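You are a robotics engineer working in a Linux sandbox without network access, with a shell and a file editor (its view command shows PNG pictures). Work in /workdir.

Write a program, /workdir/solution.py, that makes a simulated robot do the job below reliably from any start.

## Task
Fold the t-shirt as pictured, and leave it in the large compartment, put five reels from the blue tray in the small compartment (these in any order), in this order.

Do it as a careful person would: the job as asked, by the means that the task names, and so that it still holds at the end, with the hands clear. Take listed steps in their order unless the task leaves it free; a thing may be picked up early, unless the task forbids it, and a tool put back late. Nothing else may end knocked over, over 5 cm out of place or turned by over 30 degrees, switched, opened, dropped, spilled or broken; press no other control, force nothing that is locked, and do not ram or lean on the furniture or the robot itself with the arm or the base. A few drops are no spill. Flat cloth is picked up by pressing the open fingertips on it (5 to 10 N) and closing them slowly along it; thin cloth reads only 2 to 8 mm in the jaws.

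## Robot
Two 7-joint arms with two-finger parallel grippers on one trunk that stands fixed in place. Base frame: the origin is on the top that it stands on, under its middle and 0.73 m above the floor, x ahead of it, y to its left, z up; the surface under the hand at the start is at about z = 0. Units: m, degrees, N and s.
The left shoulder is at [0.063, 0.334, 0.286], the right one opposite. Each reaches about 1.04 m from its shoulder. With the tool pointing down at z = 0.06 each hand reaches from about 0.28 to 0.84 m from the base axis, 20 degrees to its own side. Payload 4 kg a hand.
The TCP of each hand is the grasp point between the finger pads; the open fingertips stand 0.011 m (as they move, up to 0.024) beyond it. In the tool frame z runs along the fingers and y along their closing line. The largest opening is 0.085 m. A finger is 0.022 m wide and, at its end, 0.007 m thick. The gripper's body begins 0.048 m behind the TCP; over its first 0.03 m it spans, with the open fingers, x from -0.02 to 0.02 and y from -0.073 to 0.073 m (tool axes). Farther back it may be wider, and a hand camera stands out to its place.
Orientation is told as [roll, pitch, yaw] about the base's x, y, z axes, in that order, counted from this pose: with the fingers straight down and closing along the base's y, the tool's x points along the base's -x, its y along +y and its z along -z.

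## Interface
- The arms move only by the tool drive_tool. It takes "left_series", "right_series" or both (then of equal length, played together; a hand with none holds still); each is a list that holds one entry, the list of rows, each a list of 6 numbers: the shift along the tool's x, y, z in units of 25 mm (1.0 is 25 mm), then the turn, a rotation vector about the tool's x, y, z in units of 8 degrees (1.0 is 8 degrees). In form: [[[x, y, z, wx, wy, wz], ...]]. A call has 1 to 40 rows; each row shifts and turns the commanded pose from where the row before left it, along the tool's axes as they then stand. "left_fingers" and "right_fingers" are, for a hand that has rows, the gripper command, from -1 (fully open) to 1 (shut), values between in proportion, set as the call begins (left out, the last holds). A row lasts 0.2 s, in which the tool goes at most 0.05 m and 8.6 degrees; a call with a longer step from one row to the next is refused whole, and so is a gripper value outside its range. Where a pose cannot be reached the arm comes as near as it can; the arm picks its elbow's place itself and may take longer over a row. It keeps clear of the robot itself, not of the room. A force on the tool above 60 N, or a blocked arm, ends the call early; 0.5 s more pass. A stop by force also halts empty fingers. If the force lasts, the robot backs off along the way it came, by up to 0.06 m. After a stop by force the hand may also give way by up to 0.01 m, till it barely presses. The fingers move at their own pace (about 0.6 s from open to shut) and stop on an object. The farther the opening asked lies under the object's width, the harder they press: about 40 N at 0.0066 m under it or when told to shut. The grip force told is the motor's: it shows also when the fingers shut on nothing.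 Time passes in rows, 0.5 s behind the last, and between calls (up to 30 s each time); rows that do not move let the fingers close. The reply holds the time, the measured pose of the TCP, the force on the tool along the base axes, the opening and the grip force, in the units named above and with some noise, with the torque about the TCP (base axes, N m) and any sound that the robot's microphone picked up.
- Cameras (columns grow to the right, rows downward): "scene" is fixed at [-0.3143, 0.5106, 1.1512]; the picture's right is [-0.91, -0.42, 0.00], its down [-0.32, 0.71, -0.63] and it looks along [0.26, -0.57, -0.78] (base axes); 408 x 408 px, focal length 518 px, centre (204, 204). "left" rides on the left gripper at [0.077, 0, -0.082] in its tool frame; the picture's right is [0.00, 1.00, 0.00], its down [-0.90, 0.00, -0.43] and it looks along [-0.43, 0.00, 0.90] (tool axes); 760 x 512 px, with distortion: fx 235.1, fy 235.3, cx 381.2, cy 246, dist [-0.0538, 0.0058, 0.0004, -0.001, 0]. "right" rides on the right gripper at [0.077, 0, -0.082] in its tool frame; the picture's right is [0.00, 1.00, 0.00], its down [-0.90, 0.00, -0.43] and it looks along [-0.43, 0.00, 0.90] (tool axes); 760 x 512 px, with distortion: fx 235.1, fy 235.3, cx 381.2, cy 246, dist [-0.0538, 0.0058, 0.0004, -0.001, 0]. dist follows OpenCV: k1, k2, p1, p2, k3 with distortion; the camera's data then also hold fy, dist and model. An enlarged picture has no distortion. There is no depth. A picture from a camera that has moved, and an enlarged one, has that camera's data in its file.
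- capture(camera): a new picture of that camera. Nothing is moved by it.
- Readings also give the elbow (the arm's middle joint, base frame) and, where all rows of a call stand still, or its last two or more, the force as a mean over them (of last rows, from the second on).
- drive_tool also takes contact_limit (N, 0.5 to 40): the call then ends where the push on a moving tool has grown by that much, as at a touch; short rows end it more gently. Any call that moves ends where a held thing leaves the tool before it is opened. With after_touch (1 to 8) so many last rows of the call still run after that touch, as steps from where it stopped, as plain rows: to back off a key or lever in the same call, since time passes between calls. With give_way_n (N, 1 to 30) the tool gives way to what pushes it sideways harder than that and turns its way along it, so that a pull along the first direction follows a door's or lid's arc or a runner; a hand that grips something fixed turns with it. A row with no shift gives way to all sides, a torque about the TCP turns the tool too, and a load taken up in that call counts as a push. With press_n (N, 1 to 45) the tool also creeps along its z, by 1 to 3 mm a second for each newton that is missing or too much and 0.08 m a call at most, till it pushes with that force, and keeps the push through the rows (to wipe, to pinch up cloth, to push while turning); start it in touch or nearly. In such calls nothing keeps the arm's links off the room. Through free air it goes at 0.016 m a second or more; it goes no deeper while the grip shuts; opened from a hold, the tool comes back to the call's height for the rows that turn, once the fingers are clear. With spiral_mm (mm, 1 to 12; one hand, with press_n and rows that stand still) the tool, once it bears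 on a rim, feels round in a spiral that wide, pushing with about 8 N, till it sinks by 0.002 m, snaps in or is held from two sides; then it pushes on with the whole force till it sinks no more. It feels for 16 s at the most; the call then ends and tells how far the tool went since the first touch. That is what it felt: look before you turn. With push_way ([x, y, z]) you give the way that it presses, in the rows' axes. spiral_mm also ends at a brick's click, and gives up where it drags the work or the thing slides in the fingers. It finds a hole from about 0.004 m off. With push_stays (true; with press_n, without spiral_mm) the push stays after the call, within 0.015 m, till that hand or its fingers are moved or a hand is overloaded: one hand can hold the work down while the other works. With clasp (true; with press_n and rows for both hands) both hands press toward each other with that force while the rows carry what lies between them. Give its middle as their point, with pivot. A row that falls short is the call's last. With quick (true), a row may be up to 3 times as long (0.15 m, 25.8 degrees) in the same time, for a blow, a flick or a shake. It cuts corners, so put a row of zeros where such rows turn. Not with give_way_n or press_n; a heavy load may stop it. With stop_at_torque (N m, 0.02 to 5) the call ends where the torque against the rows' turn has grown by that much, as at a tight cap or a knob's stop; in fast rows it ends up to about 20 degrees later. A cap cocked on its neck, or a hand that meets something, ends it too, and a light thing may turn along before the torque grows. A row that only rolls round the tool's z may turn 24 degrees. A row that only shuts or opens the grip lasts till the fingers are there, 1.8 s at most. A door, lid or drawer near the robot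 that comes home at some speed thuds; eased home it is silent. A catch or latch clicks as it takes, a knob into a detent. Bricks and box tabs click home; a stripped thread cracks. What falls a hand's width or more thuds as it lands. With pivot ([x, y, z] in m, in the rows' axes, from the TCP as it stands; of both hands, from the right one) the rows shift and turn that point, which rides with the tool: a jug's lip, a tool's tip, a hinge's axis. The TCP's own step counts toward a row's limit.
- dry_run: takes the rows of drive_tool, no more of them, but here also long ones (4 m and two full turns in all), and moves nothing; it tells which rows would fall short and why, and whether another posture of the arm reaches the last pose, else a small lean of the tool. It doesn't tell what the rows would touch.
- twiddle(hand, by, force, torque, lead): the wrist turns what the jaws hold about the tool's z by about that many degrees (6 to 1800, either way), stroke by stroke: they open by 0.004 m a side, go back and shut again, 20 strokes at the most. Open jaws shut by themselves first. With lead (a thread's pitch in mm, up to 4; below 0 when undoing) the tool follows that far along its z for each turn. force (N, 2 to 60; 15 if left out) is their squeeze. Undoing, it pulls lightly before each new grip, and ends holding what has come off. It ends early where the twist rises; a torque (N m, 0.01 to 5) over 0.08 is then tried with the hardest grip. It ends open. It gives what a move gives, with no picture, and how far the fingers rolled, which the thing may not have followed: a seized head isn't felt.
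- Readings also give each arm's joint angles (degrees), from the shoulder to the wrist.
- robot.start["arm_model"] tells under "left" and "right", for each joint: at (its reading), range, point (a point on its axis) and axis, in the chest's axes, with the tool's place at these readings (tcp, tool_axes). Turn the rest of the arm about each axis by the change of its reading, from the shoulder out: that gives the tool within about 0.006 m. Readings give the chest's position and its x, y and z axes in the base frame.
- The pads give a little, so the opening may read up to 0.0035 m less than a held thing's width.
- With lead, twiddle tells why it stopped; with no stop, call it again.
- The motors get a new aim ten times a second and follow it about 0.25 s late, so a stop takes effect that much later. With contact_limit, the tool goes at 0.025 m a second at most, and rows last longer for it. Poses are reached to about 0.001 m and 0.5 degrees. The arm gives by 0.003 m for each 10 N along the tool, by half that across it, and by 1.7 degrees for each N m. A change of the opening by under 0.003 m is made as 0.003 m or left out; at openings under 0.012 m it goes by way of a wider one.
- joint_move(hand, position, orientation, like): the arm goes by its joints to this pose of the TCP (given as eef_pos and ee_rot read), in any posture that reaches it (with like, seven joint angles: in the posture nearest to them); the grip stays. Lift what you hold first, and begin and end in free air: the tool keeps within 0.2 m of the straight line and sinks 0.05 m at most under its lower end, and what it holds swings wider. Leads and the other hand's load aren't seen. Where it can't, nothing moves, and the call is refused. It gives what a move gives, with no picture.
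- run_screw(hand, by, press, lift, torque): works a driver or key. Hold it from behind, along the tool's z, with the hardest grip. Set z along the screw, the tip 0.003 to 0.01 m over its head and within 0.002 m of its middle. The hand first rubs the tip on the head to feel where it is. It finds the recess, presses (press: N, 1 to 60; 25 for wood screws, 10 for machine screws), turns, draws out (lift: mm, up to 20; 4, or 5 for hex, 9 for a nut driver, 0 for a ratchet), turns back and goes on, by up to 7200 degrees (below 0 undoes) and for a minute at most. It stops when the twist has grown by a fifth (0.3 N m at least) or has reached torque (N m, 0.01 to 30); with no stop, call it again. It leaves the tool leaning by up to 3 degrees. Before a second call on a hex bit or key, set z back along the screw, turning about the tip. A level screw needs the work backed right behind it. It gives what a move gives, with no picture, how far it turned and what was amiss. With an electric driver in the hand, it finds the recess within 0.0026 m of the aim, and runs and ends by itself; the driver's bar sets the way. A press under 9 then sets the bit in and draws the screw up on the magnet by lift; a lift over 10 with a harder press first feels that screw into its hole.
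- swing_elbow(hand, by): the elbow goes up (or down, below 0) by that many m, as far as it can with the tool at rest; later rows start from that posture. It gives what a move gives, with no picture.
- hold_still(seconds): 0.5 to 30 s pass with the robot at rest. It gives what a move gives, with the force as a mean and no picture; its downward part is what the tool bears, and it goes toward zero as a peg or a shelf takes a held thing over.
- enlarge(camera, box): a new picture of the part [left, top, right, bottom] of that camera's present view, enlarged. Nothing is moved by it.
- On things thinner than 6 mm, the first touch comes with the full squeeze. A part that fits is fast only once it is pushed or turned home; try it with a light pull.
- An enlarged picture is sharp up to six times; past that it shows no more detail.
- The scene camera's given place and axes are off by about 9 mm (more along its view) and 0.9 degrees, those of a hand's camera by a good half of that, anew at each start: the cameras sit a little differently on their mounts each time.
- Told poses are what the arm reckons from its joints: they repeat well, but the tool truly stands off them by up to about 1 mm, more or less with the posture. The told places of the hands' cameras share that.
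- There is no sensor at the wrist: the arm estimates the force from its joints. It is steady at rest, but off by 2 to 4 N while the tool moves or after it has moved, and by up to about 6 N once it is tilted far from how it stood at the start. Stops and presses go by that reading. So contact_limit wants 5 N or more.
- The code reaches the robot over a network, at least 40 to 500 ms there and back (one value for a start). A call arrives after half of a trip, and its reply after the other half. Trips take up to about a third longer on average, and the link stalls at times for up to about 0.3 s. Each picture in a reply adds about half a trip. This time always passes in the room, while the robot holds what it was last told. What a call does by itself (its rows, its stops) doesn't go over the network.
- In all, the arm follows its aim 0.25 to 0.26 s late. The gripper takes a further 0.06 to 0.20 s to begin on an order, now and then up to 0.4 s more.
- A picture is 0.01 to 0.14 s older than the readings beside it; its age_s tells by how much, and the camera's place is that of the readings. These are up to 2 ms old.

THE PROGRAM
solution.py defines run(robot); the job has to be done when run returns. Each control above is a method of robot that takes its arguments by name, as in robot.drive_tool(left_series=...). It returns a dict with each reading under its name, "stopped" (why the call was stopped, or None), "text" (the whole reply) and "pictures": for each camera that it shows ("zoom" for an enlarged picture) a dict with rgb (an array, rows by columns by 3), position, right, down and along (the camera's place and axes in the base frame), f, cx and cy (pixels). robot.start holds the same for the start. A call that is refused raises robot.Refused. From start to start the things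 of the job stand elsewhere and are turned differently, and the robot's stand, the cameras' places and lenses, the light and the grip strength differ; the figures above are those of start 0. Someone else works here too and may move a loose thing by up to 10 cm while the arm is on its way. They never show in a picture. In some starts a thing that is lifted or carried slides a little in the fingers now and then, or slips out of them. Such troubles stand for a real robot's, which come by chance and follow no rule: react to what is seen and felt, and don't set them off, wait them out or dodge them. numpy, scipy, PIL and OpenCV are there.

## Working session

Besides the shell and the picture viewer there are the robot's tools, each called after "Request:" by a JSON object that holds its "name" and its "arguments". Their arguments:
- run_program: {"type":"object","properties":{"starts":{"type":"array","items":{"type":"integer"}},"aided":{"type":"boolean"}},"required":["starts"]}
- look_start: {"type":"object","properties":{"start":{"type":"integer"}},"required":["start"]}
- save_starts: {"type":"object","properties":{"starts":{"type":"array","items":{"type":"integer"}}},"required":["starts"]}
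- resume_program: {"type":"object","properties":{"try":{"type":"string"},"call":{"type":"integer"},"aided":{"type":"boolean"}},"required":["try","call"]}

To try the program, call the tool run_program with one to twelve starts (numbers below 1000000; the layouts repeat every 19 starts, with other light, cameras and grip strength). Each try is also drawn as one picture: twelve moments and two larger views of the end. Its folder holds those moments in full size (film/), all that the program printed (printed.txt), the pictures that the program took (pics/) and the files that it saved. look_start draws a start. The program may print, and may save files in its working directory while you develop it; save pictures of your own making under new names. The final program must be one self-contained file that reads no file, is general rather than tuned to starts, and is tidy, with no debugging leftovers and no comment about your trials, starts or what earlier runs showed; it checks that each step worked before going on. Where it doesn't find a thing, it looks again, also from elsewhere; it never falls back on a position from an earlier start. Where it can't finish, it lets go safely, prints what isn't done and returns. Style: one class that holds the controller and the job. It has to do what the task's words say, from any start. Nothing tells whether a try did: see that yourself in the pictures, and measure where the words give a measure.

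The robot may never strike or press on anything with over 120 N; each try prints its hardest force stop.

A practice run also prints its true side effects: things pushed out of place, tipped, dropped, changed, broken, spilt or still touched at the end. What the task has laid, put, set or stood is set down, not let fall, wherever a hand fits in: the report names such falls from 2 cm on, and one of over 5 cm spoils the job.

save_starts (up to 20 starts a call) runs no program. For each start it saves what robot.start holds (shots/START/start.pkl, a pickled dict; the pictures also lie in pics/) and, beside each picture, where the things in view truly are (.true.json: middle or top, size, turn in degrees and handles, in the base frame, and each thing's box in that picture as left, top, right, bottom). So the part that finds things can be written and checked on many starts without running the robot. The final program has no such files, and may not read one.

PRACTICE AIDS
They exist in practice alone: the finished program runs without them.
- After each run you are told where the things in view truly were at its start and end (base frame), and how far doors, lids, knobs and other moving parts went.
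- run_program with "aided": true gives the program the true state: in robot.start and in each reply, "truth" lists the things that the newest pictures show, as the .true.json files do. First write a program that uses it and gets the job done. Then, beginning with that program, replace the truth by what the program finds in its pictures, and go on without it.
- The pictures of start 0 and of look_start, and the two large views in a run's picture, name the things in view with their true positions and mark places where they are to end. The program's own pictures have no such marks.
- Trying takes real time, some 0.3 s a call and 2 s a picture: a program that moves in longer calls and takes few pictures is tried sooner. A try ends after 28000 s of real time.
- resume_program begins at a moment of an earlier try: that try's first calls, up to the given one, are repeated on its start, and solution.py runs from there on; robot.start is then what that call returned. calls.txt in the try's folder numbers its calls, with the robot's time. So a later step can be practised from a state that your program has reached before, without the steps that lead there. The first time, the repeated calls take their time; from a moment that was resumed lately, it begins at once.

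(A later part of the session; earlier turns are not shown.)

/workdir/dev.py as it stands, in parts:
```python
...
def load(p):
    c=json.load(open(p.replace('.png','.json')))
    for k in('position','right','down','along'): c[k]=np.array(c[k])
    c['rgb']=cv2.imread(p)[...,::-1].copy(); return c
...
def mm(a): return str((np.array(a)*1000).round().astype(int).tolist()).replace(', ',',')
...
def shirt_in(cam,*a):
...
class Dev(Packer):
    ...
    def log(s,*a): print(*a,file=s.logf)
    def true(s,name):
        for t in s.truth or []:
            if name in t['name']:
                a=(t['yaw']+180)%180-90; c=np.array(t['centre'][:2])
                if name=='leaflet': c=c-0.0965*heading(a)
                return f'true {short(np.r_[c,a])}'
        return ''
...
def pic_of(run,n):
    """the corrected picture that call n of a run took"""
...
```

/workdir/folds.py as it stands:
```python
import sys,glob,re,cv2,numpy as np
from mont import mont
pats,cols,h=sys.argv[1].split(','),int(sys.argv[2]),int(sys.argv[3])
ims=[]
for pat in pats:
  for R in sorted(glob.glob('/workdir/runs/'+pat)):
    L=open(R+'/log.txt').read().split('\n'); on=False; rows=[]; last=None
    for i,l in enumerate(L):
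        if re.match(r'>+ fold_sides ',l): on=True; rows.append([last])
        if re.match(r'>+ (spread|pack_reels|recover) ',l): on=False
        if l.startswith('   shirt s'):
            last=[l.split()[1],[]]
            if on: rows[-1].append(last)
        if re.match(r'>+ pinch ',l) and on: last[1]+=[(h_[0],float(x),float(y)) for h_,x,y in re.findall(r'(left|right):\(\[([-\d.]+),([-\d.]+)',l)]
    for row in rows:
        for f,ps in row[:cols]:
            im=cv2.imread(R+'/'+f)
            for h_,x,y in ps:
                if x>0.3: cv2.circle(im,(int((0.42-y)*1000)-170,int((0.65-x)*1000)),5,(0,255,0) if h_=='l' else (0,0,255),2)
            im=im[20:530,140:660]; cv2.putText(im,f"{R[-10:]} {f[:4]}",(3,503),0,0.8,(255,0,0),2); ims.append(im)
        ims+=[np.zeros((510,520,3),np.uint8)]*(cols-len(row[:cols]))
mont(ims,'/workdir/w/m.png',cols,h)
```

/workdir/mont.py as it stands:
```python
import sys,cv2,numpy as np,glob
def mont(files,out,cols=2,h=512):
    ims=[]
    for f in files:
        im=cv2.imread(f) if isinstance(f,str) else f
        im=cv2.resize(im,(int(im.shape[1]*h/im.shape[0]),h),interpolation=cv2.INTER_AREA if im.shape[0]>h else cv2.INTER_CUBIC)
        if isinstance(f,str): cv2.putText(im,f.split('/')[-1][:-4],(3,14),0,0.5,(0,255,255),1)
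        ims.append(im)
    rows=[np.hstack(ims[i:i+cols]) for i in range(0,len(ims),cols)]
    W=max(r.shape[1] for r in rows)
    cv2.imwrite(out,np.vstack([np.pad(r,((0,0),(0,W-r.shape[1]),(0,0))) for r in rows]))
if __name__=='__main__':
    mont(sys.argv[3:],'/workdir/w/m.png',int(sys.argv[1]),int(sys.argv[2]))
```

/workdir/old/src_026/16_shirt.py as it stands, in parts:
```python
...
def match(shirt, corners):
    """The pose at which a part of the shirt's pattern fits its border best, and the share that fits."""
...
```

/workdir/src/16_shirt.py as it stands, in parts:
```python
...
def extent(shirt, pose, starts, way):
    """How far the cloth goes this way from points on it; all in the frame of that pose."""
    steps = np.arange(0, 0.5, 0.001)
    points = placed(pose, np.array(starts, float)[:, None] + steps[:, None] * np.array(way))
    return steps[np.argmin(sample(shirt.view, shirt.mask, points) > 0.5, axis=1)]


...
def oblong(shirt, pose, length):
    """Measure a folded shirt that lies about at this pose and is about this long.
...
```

View /workdir/w/packs27.png

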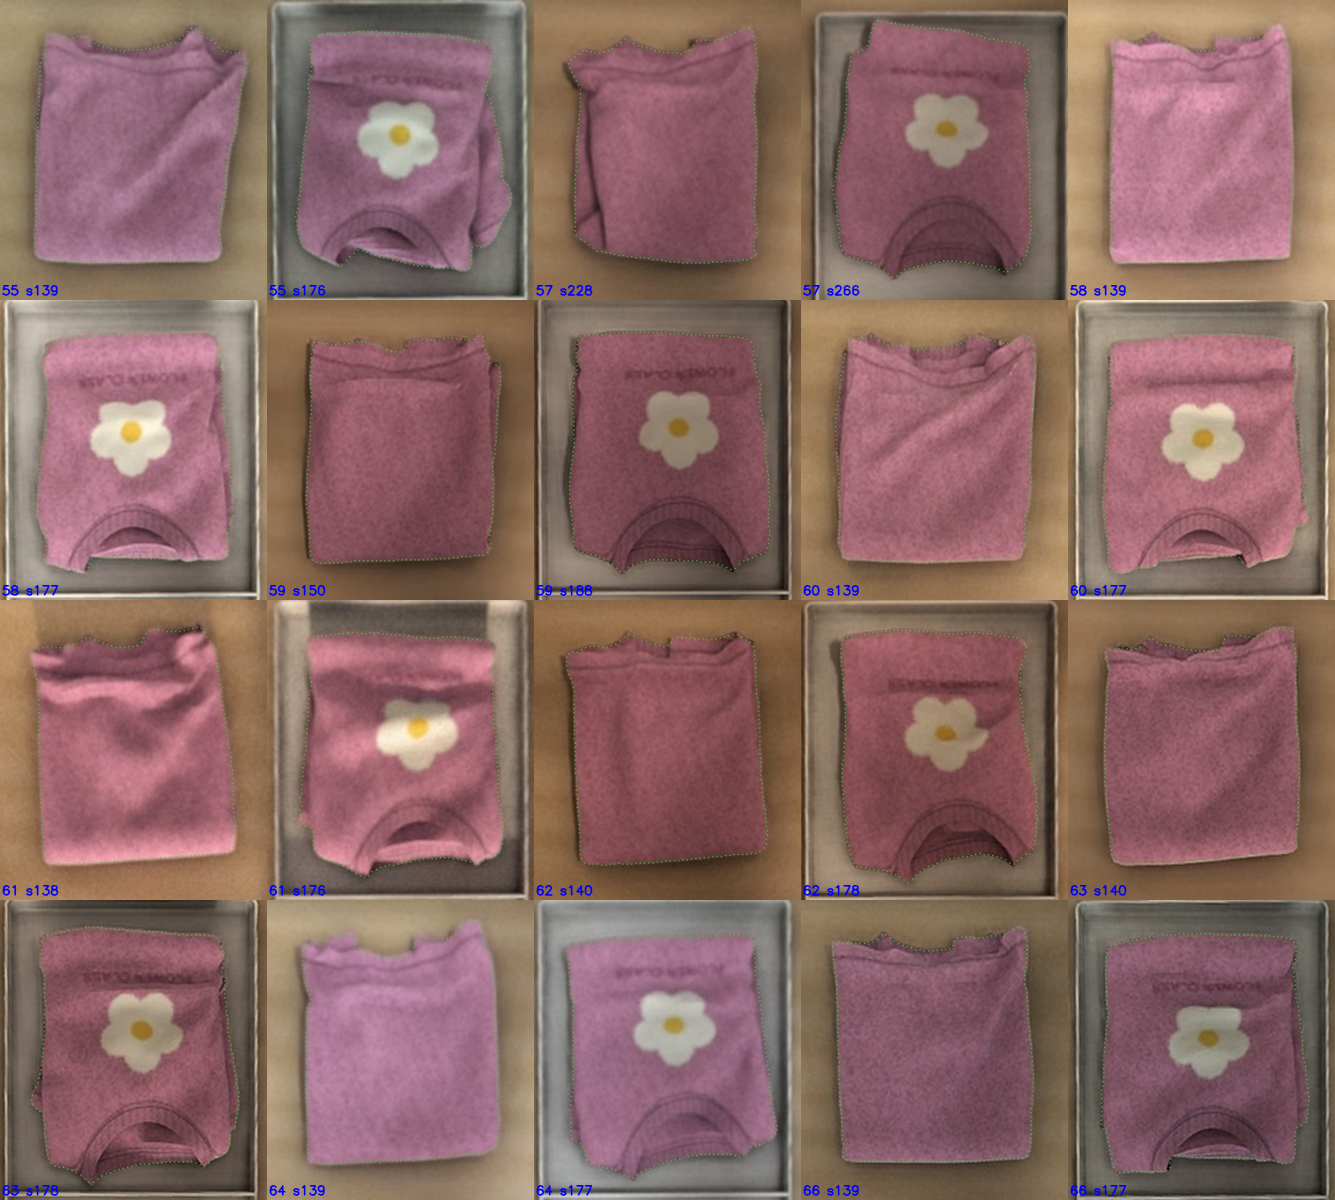

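```bash
cd /workdir; for s in 55 60 58; do echo == $s; awk '/> fold_hem/{p=1} p{print} /< fold_hem/{if(p)exit}' runs/027_start$s/log.txt | cut -c1-210; done
```

```text
== 55
> fold_hem @125 261s pose[0.168,-0.144,1.330] w[181,181,176,173,169,164,165,164,162] near[-6,-6,-8,-1,1,1,0,1,0] far[424,423,419,416,417,419,427,424,417]
#126 265s/1917 l [451,280,298] [0,0,180] F[1,0,1] g85.3 q[32,13,32,94,-7,74,1] 
>> set_upright @126 265s right [0.176,-0.201,0.132] <(3, 3)> 35
#127 274s/1929 rJ [176,-200,133] [0,24,92] F[2,0,2] g24.5 q[103,21,48,134,-2,51,-141] 
>> pinch @127 274s {left:([0.173,-0.067,0.022],<(3, 3)>),right:([0.176,-0.201,0.022],<(3, 3)>)} 0.034
#128 277s/1933 l [173,-67,53] [0,-23,-88] F[1,1,0] g34.3 q[103,40,50,135,-101,39,-62] 
#128 277s/1933 r [177,-201,51] [0,24,91] F[2,1,2] g34.3 q[93,35,37,139,-14,32,-133] 
#129 280s/1948 l [173,-68,28] [0,-23,-89] F[1,1,10] g35.4 q[87,38,25,135,-122,27,-40] 
#129 280s/1948 r [176,-200,29] [0,24,91] F[2,0,12] g34.7 q[90,40,33,139,-17,28,-131] 
   S top 46 own [[165,-172,23],[166,-105,12],[469,-130,15],[465,-111,16]] neck [586,-143,2] open 0.49
#130 281s/1967 l [174,-68,30] [0,-24,-88] F[4,0,10] g3.1 q[87,38,26,136,-122,28,-39] 
#130 281s/1967 r [177,-200,30] [0,24,91] F[5,1,15] g5.1 q[90,40,33,138,-17,28,-131] 
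   S top 47 own [[158,-177,21],[163,-99,18],[458,-128,14],[455,-110,15]] neck [577,-145,2] open 0.48
#131 285s/2014 l [335,-65,206] [0,-22,-89] F[-1,-1,0] g3.1 q[75,22,41,108,-45,48,-100] 
#131 285s/2014 r [338,-198,206] [0,24,91] F[2,0,1] g4.4 q[81,24,53,111,2,65,-119] 
   S top 200 own [[326,-169,200],[322,-96,192],[456,-129,15],[452,-111,15]] neck [575,-144,2] open 0.3
#132 285s capture right
   shirt s132.jpg mid[483,-163] area 0.023 print 0.00
#133 287s/2049 l [543,-60,45] [19,-17,-94] F[2,1,1] g3.1 q[54,48,27,98,-67,23,-68] 
#133 287s/2049 r [544,-196,43] [-18,16,87] F[1,0,3] g4.4 q[55,48,40,107,-16,24,-104] 
   S top 42 own [[537,-166,37],[543,-89,33],[462,-129,15],[458,-110,15]] neck [578,-144,2] open 0.24
#134 289s/2071 l [542,-60,44] [19,-17,-94] F[2,1,2] g22.1 q[54,48,27,98,-67,23,-68] 
#134 289s/2071 r [545,-195,43] [-19,15,86] F[2,0,3] g22.4 q[55,48,40,107,-16,23,-104] 
   S top 43 own [[545,-157,42],[548,-86,39],[462,-129,15],[458,-110,15]] neck [578,-143,2] open 0.24
#135 291s/2086 l [572,-60,114] [19,-17,-94] F[2,0,0] g45.2 q[57,45,36,91,-56,35,-80] 
#135 291s/2086 r [576,-195,114] [-19,15,86] F[1,0,1] g45.6 q[54,43,44,99,-12,35,-103] 
   S top 97 own [[592,-170,38],[586,-92,6],[462,-129,15],[458,-111,15]] neck [578,-143,2] open 0.24
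>> measure_packet @135 291s [0.360,-0.139,1.330]
#136 294s/2102 l [452,281,300] [0,0,180] F[2,0,0] g45.2 q[12,12,7,93,-2,73,-4] 
#136 294s/2102 r [449,-550,300] [0,0,180] F[0,-2,2] g45.2 q[-59,26,-47,82,19,79,11] 
   S top 40 own [[585,-211,8],[586,-95,6],[462,-129,15],[457,-111,15]] neck [578,-143,2] open 0.27
>>> set_upright @136 294s right [0.450,-0.550,0.300] <(3, 3)>
#137 297s/2106 rJ [450,-550,300] [0,0,-180] F[0,-1,1] g45.2 q[-29,19,0,83,0,76,29] 
#138 300s/2111 l [375,-150,388] [0,5,0] F[1,2,0] g85.3 q[48,47,-31,22,20,115,116] 
#139 300s enlarge left
   shirt s139.jpg mid[478,-146] area 0.037 print 0.00
<< measure_packet pose[0.372,-0.136,-5.582] w[177,175,177,179,181,185,188,190,189] near[8,6,4,2,0,-2,-4,-4,-5] far[211,223,216,207,202,199,200,206,205]
< fold_hem pose[0.372,-0.136,-5.582] w[177,175,177,179,181,185,188,190,189] near[8,6,4,2,0,-2,-4,-4,-5] far[211,223,216,207,202,199,200,206,205]
== 60
> fold_hem @124 303s pose[0.171,-0.149,0.204] w[180,180,178,171,170,168,170,174,165] near[-6,-5,-6,-5,0,0,0,1,1] far[418,428,421,418,417,418,423,432,422]
#125 308s/2087 l [451,281,300] [0,0,180] F[-1,0,0] g84.8 q[20,12,17,93,-3,74,-2] 
>> set_upright @125 308s right [0.178,-0.206,0.132] <(3, 3)> 35
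#126 318s/2098 rJ [179,-206,132] [0,24,90] F[3,0,0] g24.4 q[102,20,48,135,-1,50,-141] 
>> pinch @126 318s {left:([0.178,-0.072,0.022],<(3, 3)>),right:([0.178,-0.206,0.022],<(3, 3)>)} 0.034
#127 322s/2104 l [178,-72,52] [0,-23,-90] F[1,0,-1] g34.4 q[43,37,-32,132,-55,-12,-99] 
#127 322s/2104 r [178,-206,52] [0,24,90] F[2,1,2] g34.4 q[92,35,37,139,-14,33,-132] 
#128 324s/2113 l [177,-73,28] [0,-23,-90] F[1,1,7] g34.4 q[41,43,-35,132,-48,-18,-105] 
#128 324s/2113 r [178,-206,28] [-1,24,90] F[3,1,12] g34.7 q[89,40,33,139,-17,27,-131] 
   S top 41 own [[170,-171,13],[176,-120,15],[487,-180,19],[479,-107,7]] neck [591,-147,3] open 0.5
#129 325s/2129 l [179,-74,28] [0,-23,-90] F[3,0,9] g2.8 q[42,43,-34,132,-48,-17,-104] 
#129 325s/2129 r [180,-205,29] [-1,24,90] F[4,0,16] g3.6 q[89,40,34,139,-17,27,-131] 
   S top 41 own [[179,-184,30],[168,-120,18],[475,-181,19],[470,-107,7]] neck [582,-149,3] open 0.49
#130 328s/2159 l [340,-72,207] [-1,-23,-90] F[0,0,0] g2.8 q[54,20,13,106,-33,42,-110] 
#130 328s/2159 r [341,-207,207] [0,24,90] F[0,1,0] g3.1 q[80,23,52,111,2,65,-119] 
   S top 205 own [[340,-178,205],[341,-121,197],[474,-183,19],[466,-109,7]] neck [580,-148,3] open 0.31
#131 328s capture right
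   S top 205 own [[340,-178,205],[341,-120,197],[474,-183,19],[466,-109,7]] neck [580,-148,3] open 0.31
   shirt s131.jpg mid[486,-169] area 0.027 print 0.00
#132 333s/2207 l [544,-72,45] [19,-17,-96] F[2,-1,1] g2.8 q[42,46,7,95,-34,15,-94] 
#132 333s/2207 r [545,-208,44] [-19,15,85] F[1,1,0] g3.1 q[53,47,39,108,-15,23,-105] 
   S top 45 own [[547,-175,43],[553,-119,36],[477,-184,11],[469,-109,7]] neck [581,-145,4] open 0.25
#133 334s/2224 l [544,-72,45] [19,-17,-96] F[2,-1,0] g21.6 q[42,46,7,95,-34,15,-94] 
#133 334s/2224 r [544,-208,44] [-19,15,85] F[2,1,0] g22.4 q[53,47,39,108,-15,23,-105] 
   S top 39 own [[558,-170,34],[573,-120,29],[476,-184,11],[469,-109,7]] neck [581,-146,3] open 0.24
#134 336s/2244 l [575,-72,115] [19,-17,-96] F[2,0,0] g44.8 q[44,42,14,88,-31,28,-98] 
#134 336s/2244 r [574,-208,114] [-19,15,85] F[3,1,-2] g45.1 q[53,42,44,100,-12,35,-104] 
   S top 95 own [[582,-174,52],[579,-121,5],[476,-185,11],[469,-109,7]] neck [581,-146,3] open 0.25
>> measure_packet @134 336s [0.361,-0.148,0.204]
#135 340s/2267 l [450,280,299] [0,0,-180] F[0,1,1] g44.8 q[-21,16,-38,92,10,74,-17] 
#135 340s/2267 r [451,-549,302] [0,0,-180] F[1,1,-1] g45.1 q[-53,23,-36,82,14,78,16] 
   S top 43 own [[586,-196,7],[579,-121,4],[476,-185,11],[469,-109,7]] neck [581,-146,3] open 0.26
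>>> set_upright @135 340s left [0.450,0.280,0.300] <(3, 3)>
#136 342s/2269 lJ [450,279,299] [0,0,-180] F[-1,0,0] g44.8 q[1,13,-7,93,1,73,-9] 
>>> set_upright @136 342s right [0.450,-0.550,0.300] <(3, 3)>
#137 345s/2273 rJ [450,-550,300] [0,0,-180] F[1,1,1] g45.1 q[-29,19,0,83,0,76,29] 
#138 349s/2278 l [374,-150,388] [0,5,0] F[-1,0,0] g84.8 q[46,48,-45,23,30,115,113] 
#139 349s enlarge left
   shirt s139.jpg mid[479,-156] area 0.037 print 0.00
<< measure_packet pose[0.374,-0.152,-2.109] w[176,176,180,183,183,185,185,183,181] near[6,4,2,1,-1,-1,-1,-1,0] far[209,210,214,206,201,201,203,205,209]
< fold_hem pose[0.374,-0.152,-2.109] w[176,176,180,183,183,185,185,183,181] near[6,4,2,1,-1,-1,-1,-1,0] far[209,210,214,206,201,201,203,205,209]
== 58
> fold_hem @124 262s pose[0.167,-0.147,-0.121] w[174,176,175,172,169,165,163,165,161] near[-7,-6,-5,-7,0,2,2,2,2] far[421,425,420,418,418,420,426,431,423]
#125 266s/1996 l [450,279,299] [0,0,180] F[1,-1,1] g85.3 q[19,12,14,94,-3,74,-3] 
>> set_upright @125 266s right [0.174,-0.204,0.132] <(3, 3)> 35
#126 276s/2008 rJ [175,-203,133] [0,24,90] F[1,-1,1] g24.1 q[103,21,49,134,-2,50,-141] 
>> pinch @126 276s {left:([0.175,-0.070,0.022],<(3, 3)>),right:([0.174,-0.204,0.022],<(3, 3)>)} 0.034
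#127 279s/2012 l [175,-69,53] [0,-23,-90] F[1,-2,1] g34.5 q[46,36,-29,132,-50,-10,-105] 
#127 279s/2012 r [174,-204,52] [0,24,90] F[1,0,1] g33.9 q[93,36,38,138,-15,33,-133] 
#128 280s/2023 l [175,-71,28] [0,-24,-90] F[0,1,9] g34.8 q[42,43,-35,133,-44,-19,-108] 
#128 280s/2023 r [174,-204,28] [0,24,89] F[0,-2,11] g34.5 q[90,39,33,139,-19,27,-130] 
   S top 34 own [[161,-166,13],[173,-122,17],[486,-193,22],[479,-130,17]] neck [588,-153,2] open 0.49
#129 282s/2036 l [176,-72,29] [0,-24,-90] F[2,-2,10] g2.9 q[42,42,-34,133,-45,-18,-108] 
#129 282s/2036 r [176,-203,29] [0,24,90] F[3,-2,15] g3.5 q[90,39,34,139,-18,28,-130] 
   S top 37 own [[163,-181,37],[165,-120,20],[474,-193,22],[468,-129,17]] neck [578,-154,2] open 0.48
#130 284s/2064 l [336,-70,207] [0,-23,-90] F[0,-1,0] g2.3 q[51,20,8,107,-30,41,-113] 
#130 284s/2064 r [337,-205,207] [0,24,90] F[0,-2,0] g3.2 q[81,23,53,112,2,65,-119] 
   S top 206 own [[331,-173,206],[349,-121,195],[474,-193,22],[467,-129,17]] neck [577,-153,2] open 0.3
#131 284s capture right
   shirt s131.jpg mid[486,-165] area 0.026 print 0.00
#132 288s/2096 l [544,-74,44] [18,-17,-96] F[-1,-1,1] g2.3 q[40,47,4,95,-30,14,-97] 
#132 288s/2096 r [542,-208,44] [-18,15,85] F[0,-1,0] g3.2 q[53,47,40,107,-16,24,-105] 
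   S top 38 own [[537,-172,35],[564,-110,10],[479,-196,16],[472,-129,15]] neck [579,-153,2] open 0.24
#133 289s/2114 l [545,-74,44] [19,-17,-96] F[0,0,1] g22.3 q[41,47,5,95,-30,14,-97] 
#133 289s/2114 r [542,-208,44] [-19,16,84] F[0,-2,0] g22.0 q[54,48,40,108,-16,23,-105] 
   S top 38 own [[552,-169,38],[565,-111,8],[478,-195,16],[471,-129,15]] neck [579,-153,2] open 0.24
#134 291s/2128 l [575,-74,114] [19,-17,-96] F[-1,0,2] g45.5 q[42,42,11,87,-27,27,-100] 
#134 291s/2128 r [573,-208,114] [-19,16,85] F[0,0,-2] g45.2 q[54,43,45,100,-12,35,-104] 
   S top 36 own [[589,-176,2],[567,-116,6],[478,-196,16],[471,-129,15]] neck [579,-153,2] open 0.24
>> measure_packet @134 291s [0.360,-0.147,-0.121]
#135 294s/2136 l [450,280,300] [0,0,180] F[2,-1,-1] g45.5 q[-33,20,-55,92,16,75,-24] 
#135 294s/2136 r [451,-551,299] [0,0,-180] F[0,0,0] g45.2 q[-53,24,-36,82,14,78,16] 
   S top 36 own [[589,-176,2],[567,-116,6],[478,-196,16],[471,-129,15]] neck [579,-153,2] open 0.25
>>> set_upright @135 294s left [0.450,0.280,0.300] <(3, 3)>
#136 296s/2139 lJ [450,280,299] [0,0,180] F[1,0,1] g45.5 q[0,12,-7,93,1,73,-8] 
>>> set_upright @136 296s right [0.450,-0.550,0.300] <(3, 3)>
#137 299s/2142 rJ [451,-549,300] [0,0,-180] F[-1,-2,0] g45.2 q[-29,19,0,83,0,76,29] 
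#138 302s/2145 l [375,-150,389] [0,5,0] F[0,-1,-1] g85.3 q[46,48,-45,22,30,116,114] 
#139 302s enlarge left
   shirt s139.jpg mid[478,-150] area 0.035 print 0.00
<< measure_packet pose[0.373,-0.148,-0.560] w[170,171,172,173,172,171,169,168,167] near[4,3,3,2,0,0,0,-1,-1] far[223,211,211,213,199,202,208,212,207]
< fold_hem pose[0.373,-0.148,-0.560] w[170,171,172,173,172,171,169,168,167] near[4,3,3,2,0,0,0,-1,-1] far[223,211,211,213,199,202,208,212,207]
```

```bash
cd /workdir; python folds.py '027_start55,027_start58,027_start60,027_start63,027_start66' 7 220
```

```text
(no output)
```

View /workdir/w/m.png

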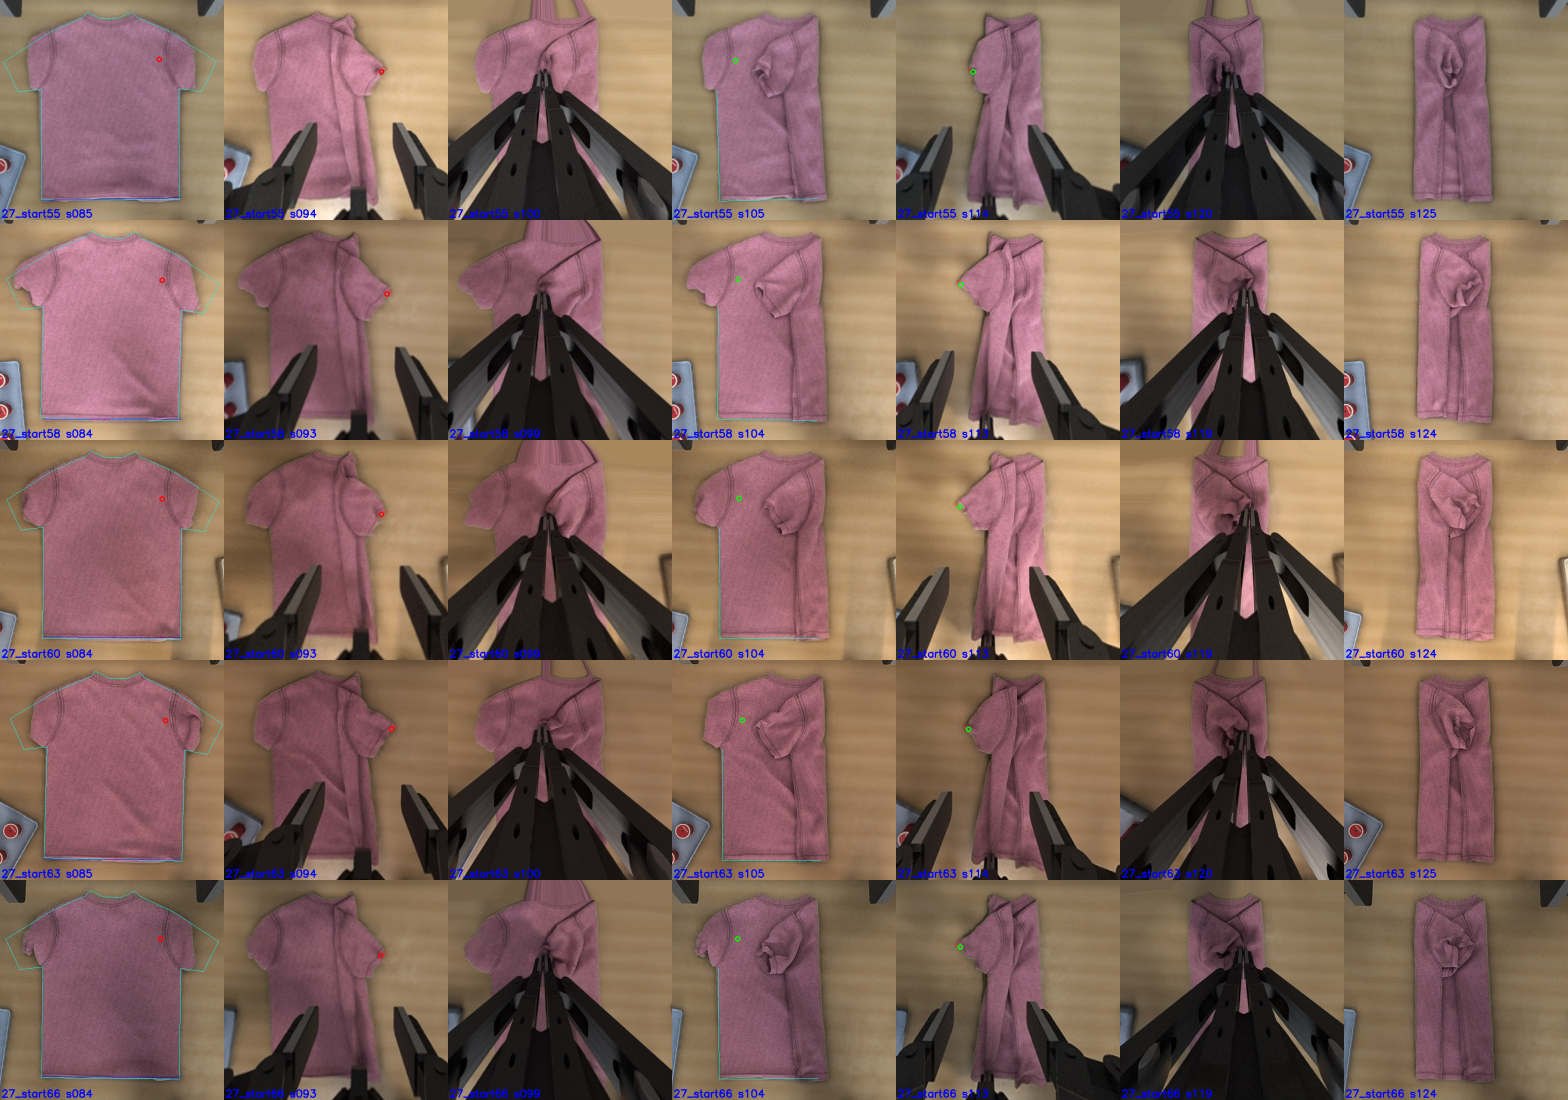

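```bash
cd /workdir; cat > t_rel.py <<'E'
import sys,glob,re
for pat in sys.argv[1].split(','):
  for R in sorted(glob.glob('/workdir/runs/'+pat)):
    L=open(R+'/log.txt').read().split('\n'); calls=[]; stack=[]; top=None
    for l in L:
        m=re.match(r'(>+) (\w+)',l)
        if m: stack=stack[:len(m[1])-1]+[m[2]]
        m=re.match(r'#(\d+) \S+ ([lr])J? (\[\S+\]) (\S+) F(\S+) g([\d.]+)',l)
        if m:
            n=int(m[1])
            if not calls or calls[-1]['n']!=n: calls.append(dict(n=n,h={},top=top,st=[s for s in stack if s in('fold_side','fold_hem','turn_into_tray','lay_by_hem','lay_between')]))
            calls[-1]['h'][m[2]]=(eval(m[3]),float(m[6]))
        m=re.match(r'   S top (\d+)',l)
        if m:
            top=int(m[1])
            if calls: calls[-1]['top']=top
    out=[]
    for a,b,c,d in zip(calls,calls[1:],calls[2:],calls[3:]):
        hs=[h for h in b['h'] if h in a['h'] and a['h'][h][1]<15 and b['h'][h][1]>15 and h in c['h'] and c['h'][h][0][2]>b['h'][h][0][2]+50]
        if hs and b['st']: out.append(f"{b['st'][-1][5:9]}{len(hs)}({','.join(str(a['h'][h][1]) for h in hs)}) {c['top']}{'*' if c['top'] and c['top']>75 else ''}")
    print(R[-11:],' '.join(o for o in out if not o.startswith('y_h') and not o.startswith('etwe')))
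E
python t_rel.py '025_*,026_*,027_*' | cut -c1-260
```

```text
025_start31 
025_start32 
025_start33 side1(3.1) 33 side1(2.0) 25 side1(2.7) 35 side1(2.4) 31
025_start34 side1(2.8) 43 side1(2.4) 40
025_start35 side1(2.0) 34 side1(2.0) 33 side1(3.2) 33 side1(2.0) 38 hem2(2.3,2.9) 86* into1(2.9) 57 into2(4.3,8.1) 54
025_start36 side1(3.5) 32 side1(2.1) 31 side1(2.8) 41 side1(3.2) 31
025_start37 
025_start38 
025_start39 
025_start40 side1(3.1) 32 side1(3.7) 38
025_start41 
025_start42 
026_start43 side1(2.5) 29 side1(2.2) 40 side1(2.5) 40 side1(2.9) 37 side1(2.2) 31 side1(2.9) 31 side1(2.5) 30 side1(2.2) 47
026_start44 side1(3.6) 37 side1(3.6) 38 side1(2.8) 41 side1(1.2) 39 hem2(4.4,2.8) 42 into2(6.0,7.2) 46
026_start45 
026_start46 
026_start47 side1(1.4) 39 side1(3.2) 33 side1(2.5) 31 side1(3.6) 29 side1(2.5) 26 side1(2.2) 22 side1(2.2) 28 side1(2.9) 39 hem2(3.2,3.2) 52 into2(6.1,7.6) 46
026_start48 side1(3.3) 37 side1(2.2) 25 side1(3.3) 35 side1(2.2) 39 hem2(3.7,3.7) 38 into2(6.7,7.0) 46 side1(3.0) 31 side1(1.5) 36 side1(3.3) 36 side1(3.3) 38
026_start49 side1(1.5) 38 side1(2.4) 30 side1(2.4) 31 side1(2.1) 31 side1(1.5) 31 side1(2.4) 43 side1(2.7) 35 side1(3.6) 33 side1(3.3) 34 side1(3.6) 34
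026_start50 
026_start51 
026_start52 
026_start53 side1(2.4) 30 side1(3.2) 32 side1(2.0) 33 side1(2.8) 45
026_start54 side1(4.0) 28 side1(2.0) 28 side1(3.5) 39 side1(2.5) 41 hem2(3.2,3.2) 35 into2(7.5,8.0) 46
027_start55 side1(3.1) 36 side2(2.4,3.1) 29 side1(3.7) 35 side2(3.7,2.4) 46 hem2(3.1,4.4) 97* into2(6.8,6.1) 43
027_start56 side1(3.5) 47 side2(2.3,2.3) 29 side1(3.5) 38 side2(2.3,2.3) 44
027_start57 side1(3.1) 35 side2(1.9,2.4) 31 side1(3.6) 50 side2(2.4,2.9) 42 hem2(2.4,3.1) 49 into2(4.3,7.7) 45
027_start58 side1(2.9) 30 side2(2.3,2.0) 24 side1(3.5) 46 side2(2.3,2.0) 34 hem2(2.3,3.2) 36 into2(6.7,5.2) 43
027_start59 side1(3.2) 43 side2(2.0,2.0) 30 side1(2.7) 46 side2(2.4,2.0) 40 hem2(2.0,3.6) 41 into1(2.7) 41 into2(7.6,6.4) 46
027_start60 side1(2.8) 43 side2(2.5,1.7) 29 side1(2.8) 33 side2(2.5,2.5) 41 hem2(2.8,3.1) 95* into2(6.4,6.7) 44
027_start61 side1(3.2) 33 side2(2.4,3.2) 35 side1(4.3) 34 side2(2.4,1.9) 39 hem2(2.9,4.0) 38 into2(7.9,7.6) 43
027_start62 side1(3.6) 47 side2(2.3,2.3) 30 side1(3.6) 33 side2(2.3,2.3) 43 hem2(2.3,2.6) 40 into2(6.9,8.3) 50
027_start63 side1(3.6) 30 side2(2.0,2.3) 29 side1(3.6) 34 side2(2.3,2.0) 41 hem2(2.3,2.6) 39 into2(7.6,5.9) 42
027_start64 side1(3.3) 40 side2(2.4,2.1) 32 side1(3.3) 36 side2(2.4,2.1) 39 hem2(3.3,3.9) 39 into2(7.5,8.1) 40
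027_start65 side1(2.8) 34 side2(2.0,3.1) 43 side1(3.6) 36 side2(2.5,2.0) 31 side1(3.1) 37 side2(2.0,2.5) 47
027_start66 side1(3.1) 36 side2(2.0,2.5) 36 side1(3.1) 38 side2(2.0,2.0) 37 hem2(2.5,3.1) 38 into2(6.4,6.7) 45
```

```bash
cd /workdir; python - <<'E'
import json
for t in json.load(open('shots/0/pics/000_scene.true.json'))['things']:
    if 'shirt' in t['name'] or 'comp' in t['name']: print(t)
E
ls runs/027_start58/pics | tail -5; ls runs/027_start58/film; cat t_h.py; for s in 55 57 58 59 60 61 62 63 64 66; do echo $s $(grep -E '<+ measure_packet' runs/027_start$s/log.txt | tail -1 | cut -c18-200); done
```

```text
{'name': 'pink t-shirt', 'centre': [0.192, -0.151, 0.032], 'corners': [[0.091, -0.1, 0.004], [0.24, -0.268, 0.008], [0.29, -0.195, 0.002], [0.121, -0.051, 0.004]], 'top_z': 0.111, 'own_corners': [[0.113, -0.155, 0.001], [0.185, -0.146, 0.001], [0.241, -0.249, 0.001], [0.137, -0.074, 0.001]], 'lies_open': 0.21, 'neck': [0.276, -0.173, 0.005], 'box': [96, 196, 161, 273]}
{'name': 'small compartment', 'top': [0.011, -0.583, 0.004], 'size': [0.226, 0.072], 'yaw': -92.0}
200_right.png
209_right.json
209_right.png
213_zoom.json
213_zoom.png
00_0s.png
01_20s.png
02_48s.png
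03_68s.png
04_87s.png
05_118s.png
06_140s.png
07_181s.png
08_212s.png
09_253s.png
10_323s.png
11_370s.png
import sys,re,glob
from dev import *
from mont import mont
def hp(v):
    g=v.rgb.astype(np.float32).mean(-1); g=cv2.GaussianBlur(g,(0,0),1.2); return g-cv2.GaussianBlur(g,(0,0),6)
ims=[]
for R in sorted(glob.glob('/workdir/runs/'+sys.argv[1])):
    run=R.split('/')[-1]; L=open(R+'/log.txt').read().split('\n')
    for i,l in enumerate(L):
        if not re.match(r'>+ inspect ',l): continue
        na=[int(k.split()[0][1:]) for k in L[i:] if 'enlarge' in k][0]; nb=[int(k.split()[0][1:]) for k in L[:i] if 'capture' in k][-1]
        a,b=pic_of(run,na),pic_of(run,nb); area=(0.26,0.55,-0.28,-0.03); zs=np.arange(0,0.06,0.001); sc=[]
        for z in zs:
            A,B=hp(top_view(a,area,z)),hp(top_view(b,area,z)); f=lambda x:cv2.GaussianBlur(x,(0,0),8)
            sc.append(f(A*B)/np.sqrt(f(A*A)*f(B*B)+1e-3))
        sc=np.array(sc); h=zs[sc.argmax(0)]*1000; conf=sc.max(0); v=top_view(a,area,0.025)
        sh=dev_sh=shirt_in(a,0.02); m=sample(sh.view,sh.mask,v.xy)>0.5
        col=cv2.applyColorMap((h*255/60).astype(np.uint8),cv2.COLORMAP_JET); col[conf<0.25]=0; col[~m]//=3
        ok=m&(conf>0.25); print(run,na,'height pct 10/50/90/98',np.percentile(h[ok],[10,50,90,98]),'valid',round(ok.sum()/m.sum(),2))
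        ims+=[np.vstack([v.rgb[...,::-1],col])]
mont(ims,'w/m.png',8,700)
55 pose[0.303,-0.155,-0.269] w[182,195,200,189,187,180,173,169,171] near[14,-7,-5,-4,0,5,9,0,1] far[209,212,214,215,216,216,217,215,214]
57 pose[0.313,-0.145,-1.615] w[178,184,186,184,180,174,170,169,170] near[-6,0,2,4,1,-3,-12,-3,3] far[211,214,217,221,222,223,225,228,203]
58 pose[0.303,-0.158,1.069] w[172,183,184,180,177,170,166,166,165] near[-1,-1,0,1,2,3,4,-9,-6] far[212,214,214,214,214,213,213,212,209]
59 pose[0.299,-0.160,1.655] w[184,186,188,187,182,179,177,176,167] near[0,-6,0,1,3,3,0,-4,8] far[211,212,214,215,217,217,218,218,217]
60 pose[0.307,-0.155,0.264] w[176,193,188,189,182,180,173,176,174] near[0,-4,1,2,1,0,-1,-7,-10] far[208,210,211,211,211,210,209,208,206]
61 pose[0.301,-0.153,0.036] w[179,191,188,185,181,178,176,172,172] near[-1,4,5,3,0,-3,-13,-4,3] far[211,213,212,212,215,216,216,216,214]
62 pose[0.301,-0.166,3.612] w[176,181,182,180,175,168,167,169,172] near[-3,4,8,7,4,-2,-14,-4,0] far[212,215,217,217,219,222,222,222,221]
63 pose[0.297,-0.163,1.741] w[174,181,196,186,179,174,172,171,174] near[3,1,2,2,0,-2,-8,-12,-2] far[215,216,218,220,221,224,225,224,221]
64 pose[0.304,-0.166,4.477] w[185,192,188,185,182,179,176,177,175] near[3,0,2,2,0,-3,-9,-10,-2] far[207,207,206,208,209,210,211,211,210]
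66 pose[0.305,-0.158,1.109] w[177,194,195,191,187,184,180,179,179] near[-2,0,1,3,3,4,-7,-9,-9] far[210,211,212,213,214,214,214,211,208]
```

```bash
cd /workdir; cat > t_ext.py <<'E'
import sys,re,glob
from dev import *
for pat in sys.argv[1].split(','):
 for R in sorted(glob.glob('/workdir/runs/'+pat)):
    run=R.split('/')[-1]; L=open(R+'/log.txt').read().split('\n'); out=[]; last=None; top=None
    for i,l in enumerate(L):
        if l.startswith('   shirt s'): last=int(l.split()[1][1:4])
        if l.startswith('   S top'): top=l.split()[2]
        m=re.match(r'<+ (fold_sides pose|fold_hem pose|inspect )',l)
        if m:
            z={'fold_sides pose':0.008,'fold_hem pose':0.014,'inspect ':0.018}[m[1]]
            sh=shirt_in(pic_of(run,last),z); (c,s,a)=cv2.minAreaRect((sh.border*1000).astype(np.float32))
            out.append(f'{m[1][:8]} {min(s):.0f}x{max(s):.0f} fill {sh.area*1e6/s[0]/s[1]:.2f} top {top}')
        if 'FAILED' in l and 'fold_sides' in l: out.append(l.split('@')[1])
    print(run[-11:],' | '.join(out))
E
python t_ext.py '027_*'; grep -h -B3 'fold_sides FAILED' runs/027_*/log.txt | cut -c1-200
```

```text
027_start55 fold_sid 181x435 fill 0.91 top 46 | fold_hem 193x224 fill 0.87 top 40 | inspect  201x220 fill 0.86 top 43
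027_start56 124 the sides did not fold straight
027_start57 fold_sid 176x439 fill 0.93 top 42 | fold_hem 177x218 fill 0.87 top 49 | inspect  186x239 fill 0.85 top 45
027_start58 fold_sid 175x437 fill 0.93 top 34 | fold_hem 171x221 fill 0.92 top 36 | inspect  184x220 fill 0.90 top 43
027_start59 fold_sid 180x431 fill 0.92 top 40 | fold_hem 182x212 fill 0.92 top 41 | inspect  187x224 fill 0.91 top 46
027_start60 fold_sid 180x435 fill 0.92 top 41 | fold_hem 187x212 fill 0.93 top 43 | inspect  191x219 fill 0.90 top 45
027_start61 fold_sid 180x435 fill 0.92 top 39 | fold_hem 182x214 fill 0.93 top 38 | inspect  190x228 fill 0.87 top 42
027_start62 fold_sid 177x433 fill 0.93 top 43 | fold_hem 177x215 fill 0.94 top 40 | inspect  181x235 fill 0.88 top 50
027_start63 fold_sid 177x435 fill 0.93 top 41 | fold_hem 183x217 fill 0.92 top 39 | inspect  194x238 fill 0.84 top 42
027_start64 fold_sid 178x434 fill 0.94 top 39 | fold_hem 181x222 fill 0.90 top 39 | inspect  193x224 fill 0.87 top 40
027_start65 103 the first side did not fold straight | 186 the sides did not fold straight
027_start66 fold_sid 181x438 fill 0.92 top 37 | fold_hem 182x217 fill 0.94 top 38 | inspect  195x221 fill 0.90 top 45
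#123 289s/1957 l [374,-149,390] [0,5,0] F[-1,-1,-1] g84.7 q[52,44,-8,24,2,113,121] 
#124 289s enlarge left
   shirt s124.jpg mid[374,-150] area 0.072 print 0.00
< fold_sides FAILED @124 the sides did not fold straight
--
#103 250s enlarge left
   shirt s103.jpg mid[376,-114] area 0.103 print 0.00
   settle 3 [0.166,-0.160,-0.180] 0.99
< fold_sides FAILED @103 the first side did not fold straight
--
#185 462s/3023 l [376,-150,391] [0,5,0] F[1,1,-1] g85.1 q[50,46,-22,22,12,115,118] 
#186 462s enlarge left
   shirt s186.jpg mid[368,-146] area 0.071 print 0.00
< fold_sides FAILED @186 the sides did not fold straight
```

```bash
cd /workdir; python folds.py '027_start56,027_start65,027_start57,027_start61' 7 220
```

```text
(no output)
```

View /workdir/w/m.png

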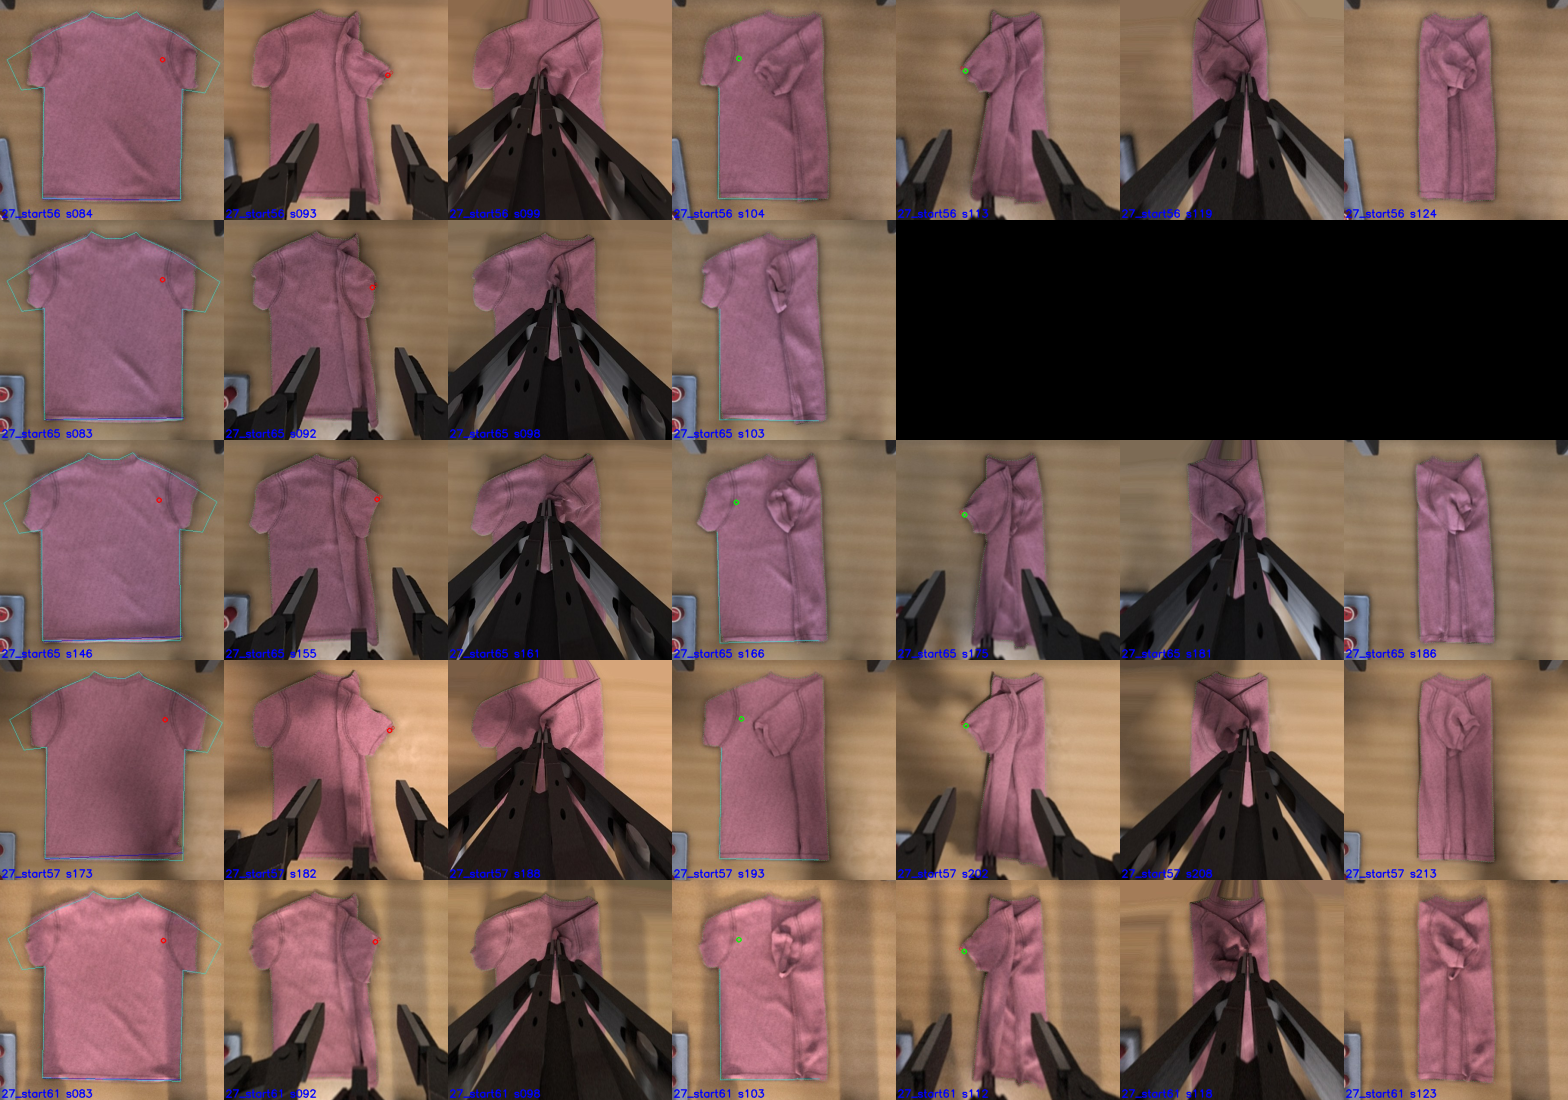

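```bash
cd /workdir; cat > t_fw.py <<'E'
import sys,re,glob
from dev import *
for pat in sys.argv[1].split(','):
 for R in sorted(glob.glob('/workdir/runs/'+pat)):
    run=R.split('/')[-1]; L=open(R+'/log.txt').read().split('\n'); last=None; pose=None; side=0
    for i,l in enumerate(L):
        if l.startswith('   shirt s'): last=int(l.split()[1][1:4])
        m=re.match(r'>+ fold_side @\S+ \S+ (\S+) (\S+)',l)
        if m: pose=np.array(eval(m[1])); side=int(m[2]); tips=[]
        m=re.match(r'   tip guess\S+ -> (\S+)',l)
        if m and side: print(run[-7:],side,'tip',mm(own(pose,np.array(eval(m[1]))/1000)*(1,side)),end=' ')
        m=re.match(r'   settle 3 (\S+)',l)
        if m:
            pose=np.array(eval(m[1])); sh=shirt_in(pic_of(run,last)); print('folded',mm(extent(sh,pose,[(x,0.0) for x in np.linspace(0.03,0.39,7)],(0,-1))),end=' '); 
        if re.match(r'<+ fold_sides',l):
            if side>0:
                s=oblong(shirt_in(pic_of(run,last),0.008),pose,LENGTH-0.01); print('w',mm(s.widths),'FAIL' if 'FAIL' in l else '',end='')
            print(); side=0
E
python t_fw.py '027_*'
```

```text
start55 -1 tip [302,118] folded [87,85,82,80,75,78,80] start55 1 tip [304,91] w [181,181,176,173,169,164,165,165,162] 
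start56 -1 tip [296,125] folded [96,95,93,87,82,82,80] start56 1 tip [302,116] w [175,177,180,178,173,172,166,166,158] FAIL
start57 -1 tip [306,124] folded [93,89,84,80,79,79,76] start57 1 tip [314,121] w [177,176,175,172,167,168,170,169,163] 
start58 -1 tip [299,125] folded [94,93,90,85,78,80,79] start58 1 tip [319,124] w [174,176,175,172,169,165,163,165,161] 
start59 -1 tip [305,123] folded [76,75,77,76,70,82,88] start59 1 tip [309,109] w [165,169,172,172,170,167,170,179,181] 
start60 -1 tip [295,112] folded [92,91,87,84,77,84,82] start60 1 tip [311,130] w [180,180,178,171,170,168,171,174,165] 
start61 -1 tip [327,93] folded [90,90,86,83,81,79,78] start61 1 tip [304,120] w [178,181,181,177,174,172,168,167,164] 
start62 -1 tip [284,109] folded [81,81,81,79,70,76,75] start62 1 tip [315,121] w [175,176,175,174,172,164,168,168,163] 
start63 -1 tip [311,126] folded [87,84,82,80,76,77,74] start63 1 tip [310,117] w [177,178,177,172,168,166,165,165,160] 
start64 -1 tip [318,120] folded [84,80,80,78,73,76,77] start64 1 tip [306,129] w [178,179,177,176,173,171,173,174,167] 
start65 -1 tip [312,89] folded [88,85,79,73,69,67,67] 
start65 -1 tip [332,107] folded [90,89,86,85,83,84,76] start65 1 tip [302,113] w [173,175,176,173,171,169,167,163,156] FAIL
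start66 -1 tip [292,113] folded [91,87,81,77,75,73,72] start66 1 tip [312,125] w [182,181,180,176,174,171,170,169,162] 
```

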